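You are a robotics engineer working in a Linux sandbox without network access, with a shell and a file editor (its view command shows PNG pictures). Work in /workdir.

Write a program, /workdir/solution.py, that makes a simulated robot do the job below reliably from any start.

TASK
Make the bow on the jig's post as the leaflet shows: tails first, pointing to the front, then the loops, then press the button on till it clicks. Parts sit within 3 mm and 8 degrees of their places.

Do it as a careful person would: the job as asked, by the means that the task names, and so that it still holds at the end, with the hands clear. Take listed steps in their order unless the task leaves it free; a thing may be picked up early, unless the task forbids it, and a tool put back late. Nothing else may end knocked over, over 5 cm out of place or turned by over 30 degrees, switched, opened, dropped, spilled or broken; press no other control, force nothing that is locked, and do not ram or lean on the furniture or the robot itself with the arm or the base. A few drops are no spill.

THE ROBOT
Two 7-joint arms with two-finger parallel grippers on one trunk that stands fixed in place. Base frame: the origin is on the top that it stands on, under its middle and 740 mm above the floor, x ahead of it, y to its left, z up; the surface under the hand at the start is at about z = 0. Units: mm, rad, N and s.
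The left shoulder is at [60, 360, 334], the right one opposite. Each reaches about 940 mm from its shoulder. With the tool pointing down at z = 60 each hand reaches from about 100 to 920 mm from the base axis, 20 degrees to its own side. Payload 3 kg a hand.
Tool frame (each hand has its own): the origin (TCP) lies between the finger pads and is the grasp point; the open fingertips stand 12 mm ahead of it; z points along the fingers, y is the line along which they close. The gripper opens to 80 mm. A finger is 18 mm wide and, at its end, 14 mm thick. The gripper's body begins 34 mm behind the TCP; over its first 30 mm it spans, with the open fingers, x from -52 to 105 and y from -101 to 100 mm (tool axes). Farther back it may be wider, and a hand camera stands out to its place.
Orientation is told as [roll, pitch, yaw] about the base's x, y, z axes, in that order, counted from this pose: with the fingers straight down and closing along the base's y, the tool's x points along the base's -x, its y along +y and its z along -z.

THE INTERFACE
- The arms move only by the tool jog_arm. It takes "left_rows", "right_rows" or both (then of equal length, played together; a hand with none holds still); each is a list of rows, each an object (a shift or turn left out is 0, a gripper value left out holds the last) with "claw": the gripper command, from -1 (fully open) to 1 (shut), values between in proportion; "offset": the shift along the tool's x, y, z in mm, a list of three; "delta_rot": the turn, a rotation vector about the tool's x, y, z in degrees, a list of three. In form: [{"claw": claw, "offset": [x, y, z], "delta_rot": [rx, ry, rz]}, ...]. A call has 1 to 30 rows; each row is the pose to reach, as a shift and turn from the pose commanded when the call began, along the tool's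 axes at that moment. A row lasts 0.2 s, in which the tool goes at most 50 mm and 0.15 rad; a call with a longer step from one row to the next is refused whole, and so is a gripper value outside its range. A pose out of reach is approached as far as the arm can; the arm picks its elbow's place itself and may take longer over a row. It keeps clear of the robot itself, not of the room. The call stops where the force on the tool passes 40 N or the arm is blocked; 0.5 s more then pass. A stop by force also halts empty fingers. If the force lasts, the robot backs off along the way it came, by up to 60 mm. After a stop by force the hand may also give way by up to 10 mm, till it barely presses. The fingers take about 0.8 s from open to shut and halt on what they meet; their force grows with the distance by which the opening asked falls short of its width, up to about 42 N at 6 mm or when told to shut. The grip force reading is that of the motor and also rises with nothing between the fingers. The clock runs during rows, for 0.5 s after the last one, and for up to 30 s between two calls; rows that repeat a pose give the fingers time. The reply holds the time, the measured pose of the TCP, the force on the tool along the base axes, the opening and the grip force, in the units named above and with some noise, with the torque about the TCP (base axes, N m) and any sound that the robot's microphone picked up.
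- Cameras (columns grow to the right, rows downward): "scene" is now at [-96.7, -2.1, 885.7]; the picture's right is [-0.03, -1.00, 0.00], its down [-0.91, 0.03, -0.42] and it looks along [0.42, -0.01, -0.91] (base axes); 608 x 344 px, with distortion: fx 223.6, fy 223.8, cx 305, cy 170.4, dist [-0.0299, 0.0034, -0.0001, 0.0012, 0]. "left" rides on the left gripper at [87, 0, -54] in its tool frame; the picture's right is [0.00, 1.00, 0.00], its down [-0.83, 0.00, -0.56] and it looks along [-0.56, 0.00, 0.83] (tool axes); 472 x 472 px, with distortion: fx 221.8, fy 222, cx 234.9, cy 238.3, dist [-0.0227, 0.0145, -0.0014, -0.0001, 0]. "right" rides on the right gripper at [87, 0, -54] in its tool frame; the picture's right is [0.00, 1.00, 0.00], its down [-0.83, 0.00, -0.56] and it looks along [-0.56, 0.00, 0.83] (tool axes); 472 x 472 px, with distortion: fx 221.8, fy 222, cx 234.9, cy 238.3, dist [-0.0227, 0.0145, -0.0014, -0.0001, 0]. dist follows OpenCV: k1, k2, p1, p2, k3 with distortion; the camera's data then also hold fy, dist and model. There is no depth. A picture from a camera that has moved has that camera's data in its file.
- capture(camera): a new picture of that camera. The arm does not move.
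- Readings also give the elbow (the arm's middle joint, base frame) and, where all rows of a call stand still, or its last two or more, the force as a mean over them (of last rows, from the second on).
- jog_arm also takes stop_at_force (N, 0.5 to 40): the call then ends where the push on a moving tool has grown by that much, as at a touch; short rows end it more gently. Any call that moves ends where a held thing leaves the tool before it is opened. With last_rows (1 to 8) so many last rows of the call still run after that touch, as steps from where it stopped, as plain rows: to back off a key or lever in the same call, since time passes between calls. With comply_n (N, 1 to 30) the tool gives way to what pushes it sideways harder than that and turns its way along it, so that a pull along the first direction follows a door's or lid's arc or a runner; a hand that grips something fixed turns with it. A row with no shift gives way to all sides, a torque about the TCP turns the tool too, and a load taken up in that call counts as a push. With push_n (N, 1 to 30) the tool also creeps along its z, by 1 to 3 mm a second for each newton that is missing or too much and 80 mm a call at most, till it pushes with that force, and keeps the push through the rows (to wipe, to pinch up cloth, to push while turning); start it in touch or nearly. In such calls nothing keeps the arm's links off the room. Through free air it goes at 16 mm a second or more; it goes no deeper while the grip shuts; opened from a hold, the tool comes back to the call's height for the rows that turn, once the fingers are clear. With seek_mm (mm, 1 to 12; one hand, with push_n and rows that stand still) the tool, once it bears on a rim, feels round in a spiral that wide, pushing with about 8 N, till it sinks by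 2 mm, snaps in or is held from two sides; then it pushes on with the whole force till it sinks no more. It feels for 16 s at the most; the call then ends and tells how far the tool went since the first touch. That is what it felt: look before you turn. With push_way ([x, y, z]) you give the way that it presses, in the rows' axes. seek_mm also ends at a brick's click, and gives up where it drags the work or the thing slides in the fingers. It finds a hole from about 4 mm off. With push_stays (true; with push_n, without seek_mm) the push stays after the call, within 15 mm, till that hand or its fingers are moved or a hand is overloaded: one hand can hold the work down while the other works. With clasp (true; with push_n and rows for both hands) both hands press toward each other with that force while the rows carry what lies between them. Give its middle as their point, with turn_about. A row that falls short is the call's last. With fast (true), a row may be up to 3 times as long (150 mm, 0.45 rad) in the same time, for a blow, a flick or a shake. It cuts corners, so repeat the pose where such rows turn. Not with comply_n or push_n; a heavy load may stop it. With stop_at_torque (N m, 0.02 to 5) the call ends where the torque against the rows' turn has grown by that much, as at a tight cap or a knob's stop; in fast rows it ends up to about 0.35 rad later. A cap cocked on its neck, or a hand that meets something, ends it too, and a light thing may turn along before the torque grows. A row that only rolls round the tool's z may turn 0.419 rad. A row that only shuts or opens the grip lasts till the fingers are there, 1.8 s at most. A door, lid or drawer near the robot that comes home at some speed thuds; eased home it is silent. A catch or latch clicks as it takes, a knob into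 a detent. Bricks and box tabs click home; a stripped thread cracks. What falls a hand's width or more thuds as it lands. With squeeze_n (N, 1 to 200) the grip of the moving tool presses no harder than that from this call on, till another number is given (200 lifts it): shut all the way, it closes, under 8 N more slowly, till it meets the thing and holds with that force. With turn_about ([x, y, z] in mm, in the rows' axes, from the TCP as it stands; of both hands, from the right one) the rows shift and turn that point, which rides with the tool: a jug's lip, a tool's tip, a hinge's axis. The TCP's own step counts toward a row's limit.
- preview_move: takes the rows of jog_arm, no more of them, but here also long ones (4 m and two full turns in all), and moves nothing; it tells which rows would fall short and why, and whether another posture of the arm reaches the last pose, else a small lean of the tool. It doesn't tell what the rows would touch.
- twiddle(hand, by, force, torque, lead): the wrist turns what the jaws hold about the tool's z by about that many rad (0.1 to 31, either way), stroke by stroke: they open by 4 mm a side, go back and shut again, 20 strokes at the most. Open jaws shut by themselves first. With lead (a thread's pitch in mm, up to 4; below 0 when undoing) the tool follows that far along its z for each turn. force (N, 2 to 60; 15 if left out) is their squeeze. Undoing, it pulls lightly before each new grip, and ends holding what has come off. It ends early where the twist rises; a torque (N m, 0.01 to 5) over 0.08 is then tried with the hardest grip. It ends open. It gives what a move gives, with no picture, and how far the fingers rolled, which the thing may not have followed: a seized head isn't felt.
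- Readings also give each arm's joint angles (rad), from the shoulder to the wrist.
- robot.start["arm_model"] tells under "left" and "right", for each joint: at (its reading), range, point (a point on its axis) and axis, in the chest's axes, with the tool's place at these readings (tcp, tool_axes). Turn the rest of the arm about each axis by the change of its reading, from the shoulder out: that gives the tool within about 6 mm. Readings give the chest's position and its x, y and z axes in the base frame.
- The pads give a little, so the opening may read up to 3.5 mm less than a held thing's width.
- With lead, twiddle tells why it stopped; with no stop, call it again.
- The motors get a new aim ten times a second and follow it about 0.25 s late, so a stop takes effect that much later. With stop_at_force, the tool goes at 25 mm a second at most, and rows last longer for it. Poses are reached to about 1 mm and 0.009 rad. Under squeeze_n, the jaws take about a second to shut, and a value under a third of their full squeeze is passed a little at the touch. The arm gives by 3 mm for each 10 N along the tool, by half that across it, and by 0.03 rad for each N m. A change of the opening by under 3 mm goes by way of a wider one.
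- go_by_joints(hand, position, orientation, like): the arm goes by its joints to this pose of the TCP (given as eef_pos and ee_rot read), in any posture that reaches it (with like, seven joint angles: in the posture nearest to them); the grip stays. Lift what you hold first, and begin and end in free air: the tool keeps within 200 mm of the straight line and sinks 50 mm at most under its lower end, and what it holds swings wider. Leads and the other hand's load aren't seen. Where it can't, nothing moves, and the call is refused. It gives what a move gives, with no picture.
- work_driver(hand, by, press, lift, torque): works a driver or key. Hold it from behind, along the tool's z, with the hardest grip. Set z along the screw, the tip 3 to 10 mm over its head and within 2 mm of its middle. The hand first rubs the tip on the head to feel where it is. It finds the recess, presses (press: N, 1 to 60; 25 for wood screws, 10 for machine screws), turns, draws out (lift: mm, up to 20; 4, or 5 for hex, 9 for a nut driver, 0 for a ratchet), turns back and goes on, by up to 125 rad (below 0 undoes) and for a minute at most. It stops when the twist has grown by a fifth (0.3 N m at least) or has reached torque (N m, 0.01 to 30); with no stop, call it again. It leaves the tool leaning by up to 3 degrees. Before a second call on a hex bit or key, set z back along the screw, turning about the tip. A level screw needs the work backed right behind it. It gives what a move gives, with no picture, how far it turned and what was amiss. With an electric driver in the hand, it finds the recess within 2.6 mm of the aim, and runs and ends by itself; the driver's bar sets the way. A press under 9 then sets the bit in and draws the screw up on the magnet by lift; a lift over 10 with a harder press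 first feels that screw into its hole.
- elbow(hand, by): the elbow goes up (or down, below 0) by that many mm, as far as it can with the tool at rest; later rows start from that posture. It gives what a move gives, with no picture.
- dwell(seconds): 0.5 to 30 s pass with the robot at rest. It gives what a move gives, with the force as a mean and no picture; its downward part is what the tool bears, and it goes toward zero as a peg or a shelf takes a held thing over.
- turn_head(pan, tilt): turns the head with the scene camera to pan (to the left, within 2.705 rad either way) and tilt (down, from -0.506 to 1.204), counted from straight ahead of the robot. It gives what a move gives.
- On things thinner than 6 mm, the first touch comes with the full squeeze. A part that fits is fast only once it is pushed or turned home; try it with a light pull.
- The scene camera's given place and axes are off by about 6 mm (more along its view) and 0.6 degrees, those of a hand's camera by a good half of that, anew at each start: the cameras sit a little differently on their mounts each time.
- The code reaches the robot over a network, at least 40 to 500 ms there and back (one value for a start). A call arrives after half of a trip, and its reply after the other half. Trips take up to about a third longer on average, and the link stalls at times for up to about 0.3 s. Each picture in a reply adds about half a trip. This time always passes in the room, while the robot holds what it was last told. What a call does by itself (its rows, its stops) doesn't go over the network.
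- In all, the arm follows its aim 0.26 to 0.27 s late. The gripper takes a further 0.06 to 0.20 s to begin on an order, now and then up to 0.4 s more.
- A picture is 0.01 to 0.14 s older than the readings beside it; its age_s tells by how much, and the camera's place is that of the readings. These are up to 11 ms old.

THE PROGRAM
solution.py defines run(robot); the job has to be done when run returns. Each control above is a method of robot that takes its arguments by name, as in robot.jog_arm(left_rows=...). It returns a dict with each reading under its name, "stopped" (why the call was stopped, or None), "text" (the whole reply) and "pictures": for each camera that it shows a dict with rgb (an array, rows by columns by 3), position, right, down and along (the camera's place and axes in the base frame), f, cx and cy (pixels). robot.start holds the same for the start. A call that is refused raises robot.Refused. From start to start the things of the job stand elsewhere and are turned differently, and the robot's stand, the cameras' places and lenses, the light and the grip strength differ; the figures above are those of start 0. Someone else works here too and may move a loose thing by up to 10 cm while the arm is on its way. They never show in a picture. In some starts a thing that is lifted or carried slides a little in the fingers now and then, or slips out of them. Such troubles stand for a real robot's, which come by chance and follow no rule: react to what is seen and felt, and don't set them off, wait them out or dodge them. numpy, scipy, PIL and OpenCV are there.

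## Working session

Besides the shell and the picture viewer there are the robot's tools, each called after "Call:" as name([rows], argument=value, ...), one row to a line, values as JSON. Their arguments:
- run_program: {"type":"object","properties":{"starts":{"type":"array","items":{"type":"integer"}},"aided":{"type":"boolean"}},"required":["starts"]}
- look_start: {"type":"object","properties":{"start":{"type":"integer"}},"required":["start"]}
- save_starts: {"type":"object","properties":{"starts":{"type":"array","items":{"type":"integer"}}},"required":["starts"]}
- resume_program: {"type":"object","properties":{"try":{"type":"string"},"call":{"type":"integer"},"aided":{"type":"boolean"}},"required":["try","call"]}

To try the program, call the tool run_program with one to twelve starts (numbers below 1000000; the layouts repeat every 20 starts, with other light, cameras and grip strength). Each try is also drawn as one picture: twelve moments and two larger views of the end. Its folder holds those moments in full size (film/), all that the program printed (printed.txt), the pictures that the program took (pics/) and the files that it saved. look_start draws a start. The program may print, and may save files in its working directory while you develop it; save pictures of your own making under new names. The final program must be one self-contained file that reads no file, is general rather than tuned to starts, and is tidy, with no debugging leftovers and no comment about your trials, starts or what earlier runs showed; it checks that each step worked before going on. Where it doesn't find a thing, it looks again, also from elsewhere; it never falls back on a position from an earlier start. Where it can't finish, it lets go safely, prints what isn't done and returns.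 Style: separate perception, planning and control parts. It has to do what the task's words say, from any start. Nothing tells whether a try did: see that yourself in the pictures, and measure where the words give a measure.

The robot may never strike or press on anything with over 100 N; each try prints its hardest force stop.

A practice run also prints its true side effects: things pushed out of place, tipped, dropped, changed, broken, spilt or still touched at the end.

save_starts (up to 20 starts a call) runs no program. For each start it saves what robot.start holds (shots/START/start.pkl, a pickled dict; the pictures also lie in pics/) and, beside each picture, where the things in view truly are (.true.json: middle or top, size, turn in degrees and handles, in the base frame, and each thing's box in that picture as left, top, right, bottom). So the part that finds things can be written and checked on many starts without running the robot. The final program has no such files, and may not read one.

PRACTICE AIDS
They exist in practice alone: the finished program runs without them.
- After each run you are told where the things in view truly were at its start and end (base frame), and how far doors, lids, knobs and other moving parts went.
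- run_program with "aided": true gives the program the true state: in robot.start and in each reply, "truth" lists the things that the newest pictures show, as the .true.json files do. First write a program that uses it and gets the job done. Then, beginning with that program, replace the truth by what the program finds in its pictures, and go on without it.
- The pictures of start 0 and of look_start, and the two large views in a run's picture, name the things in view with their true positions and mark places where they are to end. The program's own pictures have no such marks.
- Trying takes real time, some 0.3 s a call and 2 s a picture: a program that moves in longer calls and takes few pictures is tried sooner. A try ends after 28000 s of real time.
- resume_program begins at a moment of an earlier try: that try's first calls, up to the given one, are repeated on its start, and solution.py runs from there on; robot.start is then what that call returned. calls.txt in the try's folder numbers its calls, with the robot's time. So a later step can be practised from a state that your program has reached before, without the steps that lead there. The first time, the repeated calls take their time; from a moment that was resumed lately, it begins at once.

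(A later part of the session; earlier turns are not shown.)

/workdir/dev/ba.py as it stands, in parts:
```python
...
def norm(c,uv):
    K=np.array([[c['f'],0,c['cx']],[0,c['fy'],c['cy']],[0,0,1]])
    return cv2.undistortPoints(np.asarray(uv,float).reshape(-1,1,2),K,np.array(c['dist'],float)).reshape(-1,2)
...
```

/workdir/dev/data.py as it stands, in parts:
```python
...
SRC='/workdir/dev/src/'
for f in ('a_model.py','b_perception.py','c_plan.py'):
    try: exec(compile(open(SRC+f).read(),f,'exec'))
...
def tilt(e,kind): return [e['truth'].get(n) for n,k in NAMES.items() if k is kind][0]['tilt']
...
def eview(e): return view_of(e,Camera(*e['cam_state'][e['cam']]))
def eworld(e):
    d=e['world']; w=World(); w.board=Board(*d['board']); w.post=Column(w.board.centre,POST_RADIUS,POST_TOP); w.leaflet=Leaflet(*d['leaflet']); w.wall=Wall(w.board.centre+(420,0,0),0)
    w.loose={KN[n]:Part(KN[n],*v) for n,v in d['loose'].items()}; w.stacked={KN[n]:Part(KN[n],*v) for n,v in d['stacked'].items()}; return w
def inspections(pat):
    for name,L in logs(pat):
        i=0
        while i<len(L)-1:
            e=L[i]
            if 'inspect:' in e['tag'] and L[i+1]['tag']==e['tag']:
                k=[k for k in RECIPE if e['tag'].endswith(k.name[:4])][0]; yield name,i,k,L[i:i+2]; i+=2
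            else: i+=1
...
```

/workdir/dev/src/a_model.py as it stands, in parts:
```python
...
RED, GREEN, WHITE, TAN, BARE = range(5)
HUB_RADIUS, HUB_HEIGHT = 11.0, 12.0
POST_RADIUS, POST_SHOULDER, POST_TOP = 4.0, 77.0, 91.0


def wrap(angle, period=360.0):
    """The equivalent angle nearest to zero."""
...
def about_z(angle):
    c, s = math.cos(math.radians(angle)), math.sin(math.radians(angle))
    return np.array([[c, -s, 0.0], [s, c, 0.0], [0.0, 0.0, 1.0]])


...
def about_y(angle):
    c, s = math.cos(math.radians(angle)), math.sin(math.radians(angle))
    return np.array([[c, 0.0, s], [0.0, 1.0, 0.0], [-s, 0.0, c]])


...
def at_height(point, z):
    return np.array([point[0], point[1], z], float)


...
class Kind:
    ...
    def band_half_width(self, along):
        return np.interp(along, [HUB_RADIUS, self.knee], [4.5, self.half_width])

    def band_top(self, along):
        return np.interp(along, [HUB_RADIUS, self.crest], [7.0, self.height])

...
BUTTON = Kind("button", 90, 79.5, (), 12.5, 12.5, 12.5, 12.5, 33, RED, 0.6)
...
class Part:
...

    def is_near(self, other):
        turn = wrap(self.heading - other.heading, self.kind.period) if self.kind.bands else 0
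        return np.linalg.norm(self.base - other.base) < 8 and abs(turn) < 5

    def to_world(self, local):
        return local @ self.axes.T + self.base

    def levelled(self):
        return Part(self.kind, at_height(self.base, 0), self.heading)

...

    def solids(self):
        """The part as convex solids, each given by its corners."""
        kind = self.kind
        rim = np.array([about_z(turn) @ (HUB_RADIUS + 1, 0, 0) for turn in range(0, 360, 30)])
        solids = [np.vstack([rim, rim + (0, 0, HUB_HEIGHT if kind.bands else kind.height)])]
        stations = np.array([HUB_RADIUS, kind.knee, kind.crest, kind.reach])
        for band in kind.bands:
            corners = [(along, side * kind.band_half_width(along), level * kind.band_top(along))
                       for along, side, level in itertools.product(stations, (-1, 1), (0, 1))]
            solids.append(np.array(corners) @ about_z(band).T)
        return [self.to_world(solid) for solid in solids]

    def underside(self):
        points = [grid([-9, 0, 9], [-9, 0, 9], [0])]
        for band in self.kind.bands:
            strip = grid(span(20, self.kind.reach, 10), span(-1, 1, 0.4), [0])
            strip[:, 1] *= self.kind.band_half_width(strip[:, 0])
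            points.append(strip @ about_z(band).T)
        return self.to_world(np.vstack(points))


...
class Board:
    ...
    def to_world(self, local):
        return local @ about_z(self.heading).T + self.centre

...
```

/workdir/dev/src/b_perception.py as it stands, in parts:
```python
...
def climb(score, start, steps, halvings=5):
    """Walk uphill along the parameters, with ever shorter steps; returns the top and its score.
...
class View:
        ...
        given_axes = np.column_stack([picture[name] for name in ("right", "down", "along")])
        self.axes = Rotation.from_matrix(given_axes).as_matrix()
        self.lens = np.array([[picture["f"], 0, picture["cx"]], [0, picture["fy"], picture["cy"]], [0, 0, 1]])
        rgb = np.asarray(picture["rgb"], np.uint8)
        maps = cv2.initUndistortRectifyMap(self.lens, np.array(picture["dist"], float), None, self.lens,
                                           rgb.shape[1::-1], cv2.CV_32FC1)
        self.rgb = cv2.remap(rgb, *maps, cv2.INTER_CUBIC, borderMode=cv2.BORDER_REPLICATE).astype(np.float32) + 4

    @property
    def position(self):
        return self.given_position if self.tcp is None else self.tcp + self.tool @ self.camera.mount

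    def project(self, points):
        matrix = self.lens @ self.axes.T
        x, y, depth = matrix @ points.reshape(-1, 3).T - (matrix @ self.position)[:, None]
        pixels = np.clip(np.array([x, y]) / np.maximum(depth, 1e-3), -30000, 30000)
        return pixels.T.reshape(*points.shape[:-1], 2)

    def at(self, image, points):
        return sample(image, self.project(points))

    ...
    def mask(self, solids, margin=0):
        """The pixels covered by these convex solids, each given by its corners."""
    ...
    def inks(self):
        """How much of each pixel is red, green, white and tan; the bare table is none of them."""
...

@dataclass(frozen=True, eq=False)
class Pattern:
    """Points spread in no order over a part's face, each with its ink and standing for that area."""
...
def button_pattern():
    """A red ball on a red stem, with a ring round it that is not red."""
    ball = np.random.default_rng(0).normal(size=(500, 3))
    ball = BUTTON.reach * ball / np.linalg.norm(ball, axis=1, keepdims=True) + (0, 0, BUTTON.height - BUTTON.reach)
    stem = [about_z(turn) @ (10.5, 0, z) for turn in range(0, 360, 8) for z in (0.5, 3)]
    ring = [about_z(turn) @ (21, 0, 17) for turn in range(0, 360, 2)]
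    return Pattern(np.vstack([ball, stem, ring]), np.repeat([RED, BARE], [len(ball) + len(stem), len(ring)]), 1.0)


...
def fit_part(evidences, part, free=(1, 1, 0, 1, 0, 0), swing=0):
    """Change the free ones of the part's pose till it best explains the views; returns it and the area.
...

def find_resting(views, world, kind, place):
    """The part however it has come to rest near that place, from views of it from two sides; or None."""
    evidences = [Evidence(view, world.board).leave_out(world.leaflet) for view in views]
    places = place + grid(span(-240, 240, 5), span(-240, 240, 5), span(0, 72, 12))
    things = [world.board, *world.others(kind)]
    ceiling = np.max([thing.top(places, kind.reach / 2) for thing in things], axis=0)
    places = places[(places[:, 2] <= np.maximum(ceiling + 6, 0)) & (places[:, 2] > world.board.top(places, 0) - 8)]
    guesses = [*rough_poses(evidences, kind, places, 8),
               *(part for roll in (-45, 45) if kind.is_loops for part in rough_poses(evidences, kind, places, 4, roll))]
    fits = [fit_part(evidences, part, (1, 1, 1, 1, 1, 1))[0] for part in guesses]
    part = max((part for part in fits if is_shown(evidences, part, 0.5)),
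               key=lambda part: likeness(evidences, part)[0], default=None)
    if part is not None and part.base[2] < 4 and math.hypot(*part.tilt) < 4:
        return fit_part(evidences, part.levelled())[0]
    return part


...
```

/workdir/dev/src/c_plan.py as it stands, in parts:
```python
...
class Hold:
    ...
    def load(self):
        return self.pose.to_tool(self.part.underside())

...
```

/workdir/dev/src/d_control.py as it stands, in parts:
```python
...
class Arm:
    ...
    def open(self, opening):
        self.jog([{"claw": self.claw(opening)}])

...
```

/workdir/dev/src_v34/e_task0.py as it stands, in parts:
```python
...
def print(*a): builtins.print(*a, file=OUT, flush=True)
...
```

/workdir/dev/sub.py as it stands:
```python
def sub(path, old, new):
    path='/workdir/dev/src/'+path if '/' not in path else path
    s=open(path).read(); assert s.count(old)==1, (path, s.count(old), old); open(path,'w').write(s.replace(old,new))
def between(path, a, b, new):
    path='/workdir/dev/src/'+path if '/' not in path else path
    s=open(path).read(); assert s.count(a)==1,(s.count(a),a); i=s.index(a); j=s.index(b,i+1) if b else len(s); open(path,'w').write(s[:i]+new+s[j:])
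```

```bash
cd /workdir; grep -h "measure_part(butt" runs/0[23]*/trace.txt | awk '{print ($0 ~ /-> None/)}' | sort | uniq -c; cat > /tmp/b1.py <<'E'
exec(open('/workdir/dev/data.py').read())
L=pickle.load(open('/workdir/runs/037_start140/log.pkl','rb'))
rng=np.random.default_rng(0); S=rng.normal(size=(300,3)); S/=np.linalg.norm(S,axis=1,keepdims=True)
def solids(c,h,p,R,r,zc):
    A=about_z(h)@about_y(p)
    rim=np.array([about_z(t)@(r,0,0) for t in range(0,360,15)])
    return [c+R*S, c+np.vstack([rim,rim-(0,0,zc)])@A.T]
def match(v,sol):
    m=v.mask(sol); a=cv2.dilate(m,np.ones((7,7)))-m; red=v.inks[...,RED]; s=v.open_sight
    return (red*m*s).sum()/((m*s).sum()+1)-(red*a*s).sum()/((a*s).sum()+1)
for i,c,h,p in ((41,(418,-190,12.5),None,82),(44,(419,-182,12.5),None,82),(45,(419,-182,12.5),None,82),(37,(489,-362,20.5),0,0)):
    v=eview(L[i])
    if h is None: h=max(range(0,360,20),key=lambda h:match(v,solids(np.array(c),h,p,12.5,11,20.5)))
    f=lambda rows: np.array([match(v,solids(r[:3],*r[3:])) for r in rows])
    print(i,*climb(f,(*c,h,p,12.5,11,20.5),(1.5,1.5,0,6*(p>0),0,.4,.4,.8),3))
E
timeout 200 python3 /tmp/b1.py
```

```text
     41 0
     46 1
41 [ 412.  -191.5   12.5  231.5   82.    12.5   12.2   18.7] 0.8543245
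44 [ 419.  -186.5   12.5  267.5   82.    12.2   12.1   19.5] 0.8683072
45 [ 419.  -186.5   12.5  269.    82.    12.3   12.4   19.7] 0.86246574
37 [ 489.  -360.5   20.5    0.     0.    12.4   10.8   21.7] 0.8977153
```

```bash
cd /workdir; grep -H "measure_part(butt" runs/03[3-7]*/trace.txt | sed 's/ *= measure_part(butt[^)]*)//' | cut -c6-100 | head -30; grep -H "measure_part(butt" runs/0[23]*/trace.txt | grep None | cut -d/ -f2 | cut -c1-3 | uniq -c
```

```text
033_start45/trace.txt: -> butt[ 538.3 -265.3    0. ] h90 ERR[ 0.3 -0.3  0.  -0. ] tilt0 
033_start45/trace.txt: -> butt[ 504.7 -114.8    0. ] h45 ERR[-0.3 -0.8  0.   0. ] tilt0 
033_start58/trace.txt: -> None 
033_start58/trace.txt: -> None 
035_start102/trace.txt: -> None 
036_start110/trace.txt: -> butt[ 390.8 -277.2    0. ] h75 ERR[-0.2 -1.2  0.   0. ] tilt0 
036_start111/trace.txt: -> None 
036_start112/trace.txt: -> butt[ 530.9 -330.    -0. ] h90 ERR[-0.1 -1.  -0.   0. ] tilt0 
036_start114/trace.txt: -> butt[ 513.5 -426.9    0. ] h75 ERR[-0.5  0.1  0.  -0. ] tilt0 
036_start115/trace.txt: -> butt[ 551.2 -420.4    0. ] h90 ERR[ 0.2 -0.4  0.   0. ] tilt0 
036_start116/trace.txt: -> butt[ 509.6 -652.6    0. ] h75 ERR[-0.4 -0.6  0.   0. ] tilt0 
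036_start117/trace.txt: -> butt[ 410.3 -397.1    0. ] h60 ERR[ 0.3 -1.1  0.  -0. ] tilt0 
036_start118/trace.txt: -> None 
036_start119/trace.txt: -> butt[ 417.5 -272.8    0. ] h75 ERR[ 0.5 -0.8  0.   0. ] tilt0 
036_start122/trace.txt: -> None 
037_start140/trace.txt: -> butt[ 489.6 -362.7   -0. ] h75 ERR[ 0.6 -0.7 -0.   0. ] tilt0 
037_start140/trace.txt: -> None 
037_start140/trace.txt: -> None 
037_start141/trace.txt: -> None 
037_start142/trace.txt: -> None 
037_start142/trace.txt: -> None 
037_start143/trace.txt: -> butt[ 373.2 -310.5    0. ] h60 ERR[ 0.2 -0.5  0.  -0. ] tilt0 
037_start144/trace.txt: -> butt[ 463.1 -243.2   -0. ] h90 ERR[ 0.1 -0.2 -0.  -0. ] tilt0 
037_start145/trace.txt: -> None 
037_start145/trace.txt: -> None 
037_start146/trace.txt: -> None 
037_start147/trace.txt: -> butt[ 458.1 -241.5   -0. ] h90 ERR[ 1.1 -1.5 -0.   0. ] tilt0 
037_start148/trace.txt: -> butt[ 513.8 -285.4    0. ] h60 ERR[-0.2 -1.4  0.   0. ] tilt0 
037_start149/trace.txt: -> None 
037_start150/trace.txt: -> butt[ 391.6 -277.     0. ] h75 ERR[ 0.6 -1.   0.   0. ] tilt0 
      3 022
     16 023
      1 030
      6 031
      4 032
      2 033
      1 035
      3 036
     10 037
```

```bash
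cd /workdir; python3 - <<'E'
exec(open('/workdir/dev/sub.py').read())
a='a_model.py'
sub(a,'''POST_RADIUS, POST_SHOULDER, POST_TOP = 4.0, 77.0, 91.0
''','''POST_RADIUS, POST_SHOULDER, POST_TOP = 4.0, 77.0, 91.0
BALL_RADIUS, BALL_CENTRE = 12.5, np.array([0.0, 0.0, 20.5])     # the button is a ball on a short stem
LYING_PITCH = 82.0      # of a button that has fallen over
''')
sub(a,'''@dataclass(frozen=True, eq=False)
class Part:''','''def ball_points(count):
    """Points spread evenly over the button's ball."""
    return BALL_CENTRE + np.array([about_z(137.5 * index) @ (math.sqrt(1 - z * z), 0, z)
                                   for index, z in enumerate(np.linspace(-1, 1, count))]) * BALL_RADIUS


@lru_cache(maxsize=None)
def solids_of(kind):
    """A part as convex solids, each given by its corners."""
    rim = np.array([about_z(turn) @ (HUB_RADIUS + 0.7, 0, 0) for turn in range(0, 360, 20)])
    if kind is BUTTON:
        return [np.vstack([rim, rim + BALL_CENTRE]), ball_points(200)]
    stations = (HUB_RADIUS, kind.knee, kind.crest, kind.reach)
    corners = np.array([(along, side * kind.band_half_width(along), level * kind.band_top(along))
                        for along, side, level in itertools.product(stations, (-1, 1), (0, 1))])
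    return [np.vstack([rim, rim + (0, 0, HUB_HEIGHT)]), *(corners @ about_z(band).T for band in kind.bands)]


@dataclass(frozen=True, eq=False)
class Part:''')
between(a,'''    def solids(self):
        """The part as convex''','''    def underside''','''    def solids(self):
        return [self.to_world(solid) for solid in solids_of(self.kind)]

''')
sub(a,'''    def is_near(self, other):''','''    @property
    def is_toppled(self):
        return self.kind is BUTTON and self.tilt[0] != 0

    def is_near(self, other):''')
sub(a,'''@dataclass(frozen=True, eq=False)
class Column:''','''def button_at(centre, heading, pitch):
    """The button with the centre of its ball at that place; pitched, its top points along the heading."""
    return Part(BUTTON, centre - about_z(heading) @ about_y(pitch) @ BALL_CENTRE, heading, (pitch, 0.0))


@dataclass(frozen=True, eq=False)
class Column:''')
b='b_perception.py'
sub(b,'''    ball = np.random.default_rng(0).normal(size=(500, 3))
    ball = BUTTON.reach * ball / np.linalg.norm(ball, axis=1, keepdims=True) + (0, 0, BUTTON.height - BUTTON.reach)
''','''    ball = ball_points(500)
''')
sub(b,'''def find_resting(views, world, kind, place):''','''def outline_match(views, button):
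    """How much redder the views are inside the button's outline than just round it; 1 at the most."""
    match = 0
    for view in views:
        inside = view.mask(button.solids())
        for sign, area in ((1, inside), (-1, cv2.dilate(inside, np.ones((7, 7))) - inside)):
            match += sign * cv2.mean(view.inks, (area * view.open_sight).astype(np.uint8))[RED]
    return match / len(views)


def fit_button(views, button, free):
    """Change the free ones of the ball's x, y and z, the heading and the pitch till the outline fits best."""
    def matches(rows):
        return np.array([outline_match(views, button_at(row[:3], *row[3:])) for row in rows])

    start = (*button.to_world(BALL_CENTRE), button.heading, button.tilt[0])
    row, _ = climb(matches, start, np.multiply(free, (2, 2, 2, 12, 12)), 3)
    return button_at(row[:3], *row[3:])


def find_button(views, guesses):
    """The button near one of the guesses, whether it stands or has fallen over; or None."""
    def best_of(buttons):
        fits = [fit_button(views, button, (1, 1, 1, 0, 0)) for button in buttons]
        return max(fits, key=lambda button: outline_match(views, button))

    upright = best_of(guesses)
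    lying = best_of(button_at(upright.to_world(BALL_CENTRE), heading, LYING_PITCH) for heading in range(0, 360, 45))
    lying = fit_button(views, lying, (1, 1, 1, 1, 1))
    centre, pitch = lying.to_world(BALL_CENTRE), lying.tilt[0]
    if pitch < 30 or outline_match(views, lying) < outline_match(views, upright) + 0.02:
        button = fit_button(views, upright.levelled(), (1, 1, 0, 0, 0)) if upright.base[2] < 5 else upright
    elif centre[2] < BALL_RADIUS + 5:
        button = fit_button(views, button_at(at_height(centre, BALL_RADIUS), lying.heading, LYING_PITCH), (1, 1, 0, 1, 0))
    else:
        button = lying
    return button if outline_match(views, button) > 0.5 else None


def find_resting(views, world, kind, place):''')
sub(b,'''    fits = [fit_part(evidences, part, (1, 1, 1, 1, 1, 1))[0] for part in guesses]
''','''    if guesses and kind is BUTTON:
        return find_button(views, guesses)
    fits = [fit_part(evidences, part, (1, 1, 1, 1, 1, 1))[0] for part in guesses]
''')
E
cat > /tmp/b2.py <<'E'
exec(open('/workdir/dev/data.py').read())
for name,i,k,es in inspections(sys.argv[1]):
    if k is not BUTTON or 'cam_state' not in es[0]: continue
    T=[e['truth'].get('red bow button') for e in es]; T=T[0] or T[1]
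    vs=[eview(e) for e in es]; w=eworld(es[0]); place=at_height((vs[0].tcp+vs[1].tcp)/2,0)-(37,0,0); t=time.time()
    p=find_resting(vs,w,BUTTON,place); t=time.time()-t
    print(name,i,T and (T['centre'],T['tilt']),'->',p and (p.to_world(np.array([0,0,16.5])).round(1),round(p.heading),round(p.tilt[0]),'m%.2f'%outline_match(vs,p),p.on_table),'t%.0f'%t,flush=True)
E
(timeout 500 python3 /tmp/b2.py '031*' > /tmp/p0.txt 2>&1 & timeout 500 python3 /tmp/b2.py '03[2-7]*' > /tmp/p1.txt 2>&1; wait); cat /tmp/p0.txt /tmp/p1.txt
```

```text
037_start140 39 ([416.0, -187.0, 13.0], 82) -> (array([ 414.8, -184.5,   11.9]), 42, 82, 'm0.70', np.False_) t10
037_start142 31 ([444.0, 53.0, 17.0], 0) -> (array([444. ,  51.2,  16.5]), 0, 0, 'm0.80', True) t10
037_start145 33 ([497.0, -91.0, 17.0], 0) -> (array([497.8, -90.8,  16.5]), 0, 0, 'm0.80', True) t10
```

```bash
cd /workdir; ls dev dev/src; wc -l dev/src/*.py; cat dev/build.sh; cat dev/src/a_model.py
```

```text
dev:
ba.py
base.py
build.sh
cams.pkl
data.py
drag.py
e1.py
e10.py
e11.py
e12.py
e13.py
e14.py
e2.py
e3.py
e4.py
e5.py
e6.py
e7.py
e8.py
e9.py
hard.py
hist.py
insp.py
jn.py
land.sh
lay.py
layouts.pkl
learn.py
learn2.py
learn3.py
lint.py
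logsheet.py
m1.py
mc.py
mont.py
mount0.pkl
mounts.pkl
moved.py
plantest.py
pr.sh
pt.py
rect.py
rest.py
rig_drop.py
spy.py
src
src_aided
src_v28
src_v34
st1.py
state.py
sub.py
t1.py
tr.sh
vis.py

dev/src:
a_model.py
b_perception.py
c_plan.py
d_control.py
e_task.py
e_task0.py
   417 dev/src/a_model.py
   511 dev/src/b_perception.py
   478 dev/src/c_plan.py
   207 dev/src/d_control.py
   363 dev/src/e_task.py
   163 dev/src/e_task0.py
  2139 total
#!/bin/bash
# build.sh [dev [rig-file]]
cd /workdir/dev/src
cat a_model.py b_perception.py c_plan.py d_control.py e_task.py > /workdir/solution.py
[ -n "$1" ] && cat ../spy.py $2 >> /workdir/solution.py
python3 -m py_compile /workdir/solution.py && wc -l /workdir/solution.py
"""Make the layered bow: stack its ribbon parts on the jig's post and press the button on.

The file has five parts: models of the things and the hand, perception, planning, control,
and the task that ties them together. Lengths are in mm and angles in degrees; a heading is
counted from the base's x towards its y.
"""
import contextlib
import heapq
import itertools
import math
from dataclasses import dataclass, replace
from functools import cached_property, lru_cache

import cv2
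import numpy as np
from scipy.spatial.transform import Rotation

# ======================================================================================
# Models
# ======================================================================================

SIDES = {"left": 1, "right": -1}
SHOULDERS = {"left": np.array([60.0, 360.0, 334.0]), "right": np.array([60.0, -360.0, 334.0])}
FINGERS_DOWN = np.diag([-1.0, 1.0, -1.0])

OPEN = 80.0             # widest opening of the fingers
RED, GREEN, WHITE, TAN, BARE = range(5)
HUB_RADIUS, HUB_HEIGHT = 11.0, 12.0
POST_RADIUS, POST_SHOULDER, POST_TOP = 4.0, 77.0, 91.0
BALL_RADIUS, BALL_CENTRE = 12.5, np.array([0.0, 0.0, 20.5])     # the button is a ball on a short stem
LYING_PITCH = 82.0      # of a button that has fallen over


def wrap(angle, period=360.0):
    """The equivalent angle nearest to zero."""
    return (angle + period / 2) % period - period / 2


def heading_of(vector):
    return math.degrees(math.atan2(vector[1], vector[0]))


def about_z(angle):
    c, s = math.cos(math.radians(angle)), math.sin(math.radians(angle))
    return np.array([[c, -s, 0.0], [s, c, 0.0], [0.0, 0.0, 1.0]])


def about_x(angle):
    c, s = math.cos(math.radians(angle)), math.sin(math.radians(angle))
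    return np.array([[1.0, 0.0, 0.0], [0.0, c, -s], [0.0, s, c]])


def about_y(angle):
    c, s = math.cos(math.radians(angle)), math.sin(math.radians(angle))
    return np.array([[c, 0.0, s], [0.0, 1.0, 0.0], [-s, 0.0, c]])


def unit(vector):
    return vector / np.linalg.norm(vector)


def at_height(point, z):
    return np.array([point[0], point[1], z], float)


def grid(*axes):
    """All combinations of the given coordinates, one to a row."""
    return np.stack(np.meshgrid(*axes, indexing="ij"), -1).reshape(-1, len(axes)).astype(float)


def span(low, high, step):
    """Evenly spread values from low to high, at most a step apart."""
    return np.linspace(low, high, max(2, math.ceil(abs(high - low) / step) + 1))


def flat_distance(points, centre):
    return np.hypot(points[..., 0] - centre[0], points[..., 1] - centre[1])


def banded_print(along, across):
    """The ink at each place on a ribbon: along it from the hub's axis, and across it as if unpinched."""
    return np.where(np.abs(across) < 11, GREEN, RED)


def snowflake_print(along, across):
    red = np.abs(across) > 23.6
    for x, y, turn in ((20, 0, 6), (48.5, -25.5, 30), (48.5, 25.5, 30), (79, 0, 47)):
        radius, bearing = np.hypot(along - x, across - y), np.degrees(np.arctan2(across - y, along - x)) - turn
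        feathered = (np.abs(wrap(bearing, 90)) < 22.5) & (radius > 8)
        red |= (radius < 15.5) & (radius * np.abs(np.radians(wrap(bearing, 45))) < np.where(feathered, 2, 0.9))
    return np.where(red, RED, TAN)


def striped_print(along, across):
    stripe = np.searchsorted([17, 24.5, 42], (along + 0.93 * across - 5.25) % 61.5)
    return np.where((stripe % 2 == 0) | (np.abs(across) > 24), RED, WHITE)


def dotted_print(along, across):
    dots = ((20, 0), (33.3, 15), (48, 0), (62, 15), (77.8, 0))
    red = np.any([np.hypot((along - x) / 6.8, (np.abs(across) - y) / 8) < 1 for x, y in dots], axis=0)
    return np.where(red, RED, GREEN)


def lime_print(along, across):
    stripe = np.searchsorted([15.25, 24, 33, 41.75], along + 0.73 * across)
    return np.where(np.abs(across) > 18, RED, np.array([WHITE, GREEN, RED, GREEN, WHITE])[stripe])


@dataclass(frozen=True)
class Kind:
    """One part of the kit: its place in the bow as the leaflet shows it, its shape and its looks."""

    name: str
    heading: float      # in the finished bow, from the jig's own
    seat: float         # height of its underside in the finished bow
    bands: tuple        # directions in which ribbon leaves the hub, from the part's heading
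    reach: float        # length of a band from the hub's axis
    half_width: float
    knee: float         # distance at which a band has its full width
    crest: float        # distance at which a band has its full height
    height: float
    hub_ink: int
    least_likeness: float   # below this correlation with its pattern, a thing is not this part
    printed: object = None
    arch: tuple = ()    # height of a band's face at the STATIONS of its length
    notch: float = 0.0
    STATIONS = (0, 0.3, 0.65, 0.78, 0.87, 0.95, 1)

    @property
    def is_loops(self):
        return self.bands == (0, 180)

    @property
    def period(self):
        """The turn after which the part looks the same."""
        return 180.0 if self.is_loops else 360.0

    def band_half_width(self, along):
        return np.interp(along, [HUB_RADIUS, self.knee], [4.5, self.half_width])

    def band_top(self, along):
        return np.interp(along, [HUB_RADIUS, self.crest], [7.0, self.height])

    def band_face(self, along):
        return np.interp((along - HUB_RADIUS) / (self.reach - HUB_RADIUS), self.STATIONS, self.arch)


LOOP_ARCH = (6, 16.5, 26.2, 27.5, 26.7, 24, 18)
TAILS = Kind("tails", 0, 19, (152, 208), 125, 25, 60, 40, 8, RED, 0.78, banded_print,
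             (6.5, 6.5, 5.6, 4.5, 3, 2, 1.5), 13)
SNOWFLAKE = Kind("snowflake loops", -60, 31, (0, 180), 100, 25, 56, 76, 30, TAN, 0.44, snowflake_print, LOOP_ARCH)
STRIPED = Kind("striped loops", 60, 43, (0, 180), 100, 25, 56, 76, 30, RED, 0.64, striped_print, LOOP_ARCH)
DOTTED = Kind("dotted loops", 0, 55, (0, 180), 90, 25, 50, 68, 30, GREEN, 0.6, dotted_print, LOOP_ARCH)
LIME = Kind("lime loops", 90, 67, (0, 180), 55, 19, 31, 39, 40, GREEN, 0.56, lime_print, (6, 22, 36, 37, 36, 34, 26))
BUTTON = Kind("button", 90, 79.5, (), 12.5, 12.5, 12.5, 12.5, 33, RED, 0.6)
RECIPE = (TAILS, SNOWFLAKE, STRIPED, DOTTED, LIME, BUTTON)


def ball_points(count):
    """Points spread evenly over the button's ball."""
    return BALL_CENTRE + np.array([about_z(137.5 * index) @ (math.sqrt(1 - z * z), 0, z)
                                   for index, z in enumerate(np.linspace(-1, 1, count))]) * BALL_RADIUS


@lru_cache(maxsize=None)
def solids_of(kind):
    """A part as convex solids, each given by its corners."""
    rim = np.array([about_z(turn) @ (HUB_RADIUS + 0.7, 0, 0) for turn in range(0, 360, 20)])
    if kind is BUTTON:
        return [np.vstack([rim, rim + BALL_CENTRE]), ball_points(200)]
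    stations = (HUB_RADIUS, kind.knee, kind.crest, kind.reach)
    corners = np.array([(along, side * kind.band_half_width(along), level * kind.band_top(along))
                        for along, side, level in itertools.product(stations, (-1, 1), (0, 1))])
    return [np.vstack([rim, rim + (0, 0, HUB_HEIGHT)]), *(corners @ about_z(band).T for band in kind.bands)]


@dataclass(frozen=True, eq=False)
class Part:
    """A part as it lies; base is the middle of its hub's underside, and tilt is its pitch and roll."""

    kind: Kind
    base: np.ndarray
    heading: float
    tilt: tuple = (0.0, 0.0)

    @cached_property
    def axes(self):
        return about_z(self.heading) @ about_y(self.tilt[0]) @ about_x(self.tilt[1])

    @property
    def on_table(self):
        return self.base[2] == 0 and not any(self.tilt)

    @property
    def is_toppled(self):
        return self.kind is BUTTON and self.tilt[0] != 0

    def is_near(self, other):
        turn = wrap(self.heading - other.heading, self.kind.period) if self.kind.bands else 0
        return np.linalg.norm(self.base - other.base) < 8 and abs(turn) < 5

    def to_world(self, local):
        return local @ self.axes.T + self.base

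    def levelled(self):
        return Part(self.kind, at_height(self.base, 0), self.heading)

    def rolled_back(self, limit):
        """The part turned about its hub's middle till it is rolled by no more than the limit."""
        part, middle = replace(self, tilt=(self.tilt[0], np.clip(self.tilt[1], -limit, limit))), (0, 0, HUB_HEIGHT / 2)
        return replace(part, base=self.base + (self.axes - part.axes) @ middle)

    def bands_top(self, points, margin, profile=Kind.band_top):
        """Height of the ribbon under each point, the ribbon being widened by the margin."""
        kind, top = self.kind, np.full(points.shape[:-1], -np.inf)
        floor = self.base[2] - (points - self.base)[..., :2] @ self.axes[:2, 2] / self.axes[2, 2]
        for band in kind.bands:
            local = (points - self.base) @ about_z(self.heading + band)
            along, across = local[..., 0], np.abs(local[..., 1])
            inside = ((along > HUB_RADIUS - 1) & (along < kind.reach + margin)
                      & (across < kind.band_half_width(along) + 1.1 * margin))
            top = np.where(inside, floor + profile(kind, along + margin), top)
        return top

    def top(self, points, margin):
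        hub_top = self.base[2] + (HUB_HEIGHT if self.kind.bands else self.kind.height)
        on_hub = flat_distance(points, self.base) < HUB_RADIUS + 1.5 + margin
        return np.maximum(self.bands_top(points, margin), np.where(on_hub, hub_top, -np.inf))

    def solids(self):
        return [self.to_world(solid) for solid in solids_of(self.kind)]

    def underside(self):
        points = [grid([-9, 0, 9], [-9, 0, 9], [0])]
        for band in self.kind.bands:
            strip = grid(span(20, self.kind.reach, 10), span(-1, 1, 0.4), [0])
            strip[:, 1] *= self.kind.band_half_width(strip[:, 0])
            points.append(strip @ about_z(band).T)
        return self.to_world(np.vstack(points))


def button_at(centre, heading, pitch):
    """The button with the centre of its ball at that place; pitched, its top points along the heading."""
    return Part(BUTTON, centre - about_z(heading) @ about_y(pitch) @ BALL_CENTRE, heading, (pitch, 0.0))


@dataclass(frozen=True, eq=False)
class Column:
    """An upright cylinder: the post, an arm's base or the head's mast."""

    centre: np.ndarray
    radius: float
    height: float

    def top(self, points, margin):
        inside = flat_distance(points, self.centre) < self.radius + margin
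        return np.where(inside, self.height, -np.inf)


@dataclass(frozen=True, eq=False)
class Board:
    """The jig's board, placed by the foot of its post; a tab at each side screws it down."""

    centre: np.ndarray
    heading: float
    FRONT, BACK, HALF_WIDTH, HEIGHT = -125.0, 90.0, 130.0, 18.0
    TAB_LENGTH, TAB_HALF_WIDTH, TAB_HEIGHT = 24.0, 12.0, 6.0

    def to_world(self, local):
        return local @ about_z(self.heading).T + self.centre

    def solids(self):
        return [self.to_world(grid([self.FRONT, self.BACK], [-self.HALF_WIDTH, self.HALF_WIDTH], [0, self.HEIGHT]))]

    def top(self, points, margin):
        local = (points - self.centre) @ about_z(self.heading)
        back, beside = local[..., 0], np.abs(local[..., 1]) - self.HALF_WIDTH - margin
        on_board = (back > self.FRONT - margin) & (back < self.BACK + margin) & (beside < 0)
        on_tab = (np.abs(back) < self.TAB_HALF_WIDTH + margin) & (beside < self.TAB_LENGTH)
        return np.select([on_board, on_tab], [self.HEIGHT, self.TAB_HEIGHT], -np.inf)


@dataclass(frozen=True, eq=False)
class Leaflet:
    """The leaflet leans back from its foot, towards its heading."""

    foot: np.ndarray
    heading: float
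    HALF_WIDTH, HEIGHT, DEPTH, RISE = 210.0, 265.0, 195.0, math.tan(math.radians(60))

    def to_world(self, local):
        return local @ about_z(self.heading).T + self.foot

    def solids(self):
        section = ((0, 0), (self.HEIGHT / self.RISE, self.HEIGHT), (self.DEPTH, 0))
        return [self.to_world(np.array([(x, side * self.HALF_WIDTH, z) for x, z in section for side in (-1, 1)]))]

    def top(self, points, margin):
        local = (points - self.foot) @ about_z(self.heading)
        back = local[..., 0] + margin
        inside = ((back > 0) & (back < self.DEPTH + 2 * margin)
                  & (np.abs(local[..., 1]) < self.HALF_WIDTH + margin))
        return np.where(inside, np.minimum(4 + back * self.RISE, self.HEIGHT), -np.inf)


@dataclass(frozen=True, eq=False)
class Wall:
    """The wall behind the table: it stands on that point, across that heading."""

    foot: np.ndarray
    heading: float

    def distance(self, points):
        return (self.foot - points) @ about_z(self.heading)[:, 0]

    def top(self, points, margin):
        return np.where(self.distance(points) < margin, np.inf, -np.inf)


@dataclass(frozen=True, eq=False)
class Pose:
    """A hand's pose. The hand's body leans towards the yaw, which is not wrapped."""

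    tcp: np.ndarray
    yaw: float
    lean: float
    roll: float = 0.0

    @staticmethod
    def from_axes(tcp, axes):
        roll, lean, yaw = Rotation.from_matrix(axes @ FINGERS_DOWN).as_euler("xyz", degrees=True)
        return Pose(tcp, yaw, lean, roll)

    @staticmethod
    def putting(tool_point, place, yaw, lean):
        """The pose in which a point given in the tool's frame lies at that place."""
        return Pose(place - Pose(place, yaw, lean).axes @ tool_point, yaw, lean)

    @cached_property
    def axes(self):
        return about_z(self.yaw) @ about_y(self.lean) @ about_x(self.roll) @ FINGERS_DOWN

    @property
    def wrist(self):
        return self.to_world(np.array([0.0, 0.0, -207.0]))

    def to_world(self, local):
        return local @ self.axes.T + self.tcp

    def to_tool(self, points):
        return (points - self.tcp) @ self.axes

    def shifted(self, x=0.0, y=0.0, z=0.0):
        return replace(self, tcp=self.tcp + (x, y, z))

    def towards(self, other, share):
        return Pose(self.tcp + share * (other.tcp - self.tcp),
                    self.yaw + share * (other.yaw - self.yaw),
                    self.lean + share * (other.lean - self.lean),
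                    self.roll + share * (other.roll - self.roll))


def hand_blocks(opening):
    """The hand as boxes in the tool's frame, each as its ranges of x, y and z."""
    blocks = [((-18, 18), (-96, 96), (-42, -34)), ((-22, 22), (-102, 102), (-62, -42)),
              ((-28, 28), (-102, 102), (-112, -62)), ((-52, -27), (-17, 17), (-83, -46)),
              ((82, 108), (-20, 20), (-84, -50)), ((100, 113), (-20, 20), (-78, -62)),
              ((30, 82), (-10, 10), (-98, -72)), ((-28, 28), (-104, 104), (-160, -112)),
              ((-52, 52), (-52, 52), (-285, -112))]
    for side in (-1, 1):
        blocks += [((-9, 9), (side * opening / 2, side * (opening / 2 + 14)), (-6, 12)),
                   ((-10, 10), (side * (opening / 2 + 3), side * (opening / 2 + 21)), (-18, -6)),
                   ((-11, 11), (side * (opening / 2 + 10), side * (opening / 2 + 27)), (-34, -18))]
    return blocks


@lru_cache(maxsize=None)
def hand_points(opening, step):
    """Points on the hand's surface; they lie farther apart far from the fingers."""
    clouds = []
    for block in hand_blocks(opening):
        spacing = step * (0.6 if block[2][0] > -35 else 1 if block[2][1] > -60 else 2.5)
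        cloud = grid(*(span(low, high, spacing) for low, high in block))
        clouds.append(cloud[((cloud == cloud.min(0)) | (cloud == cloud.max(0))).any(1)])
    return np.vstack(clouds)


class World:
    """What is known of the things on the table."""

    def __init__(self):
        self.board = self.post = self.leaflet = self.wall = None
        self.loose = {}
        self.stacked = {}
        self.first_places = []      # where the parts lay at first, and so where there is table

    def seated(self, kind, turn=0.0, lift=0.0):
        """A part of that kind in its place on the post, or so much turned from it and above it."""
        return Part(kind, at_height(self.post.centre, kind.seat + lift), self.board.heading + kind.heading + turn)

    def turn_needed(self, part):
        return wrap(self.seated(part.kind).heading - part.heading, part.kind.period)

    @property
    def fixtures(self):
        return [thing for thing in (self.post, self.leaflet, self.wall) if thing]

    @property
    def tall_things(self):
        return [*self.fixtures, *self.stacked.values()]

    def others(self, kind):
        parts = [*self.loose.values(), *self.stacked.values()]
        return [part for part in parts if part.kind is not kind]
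```

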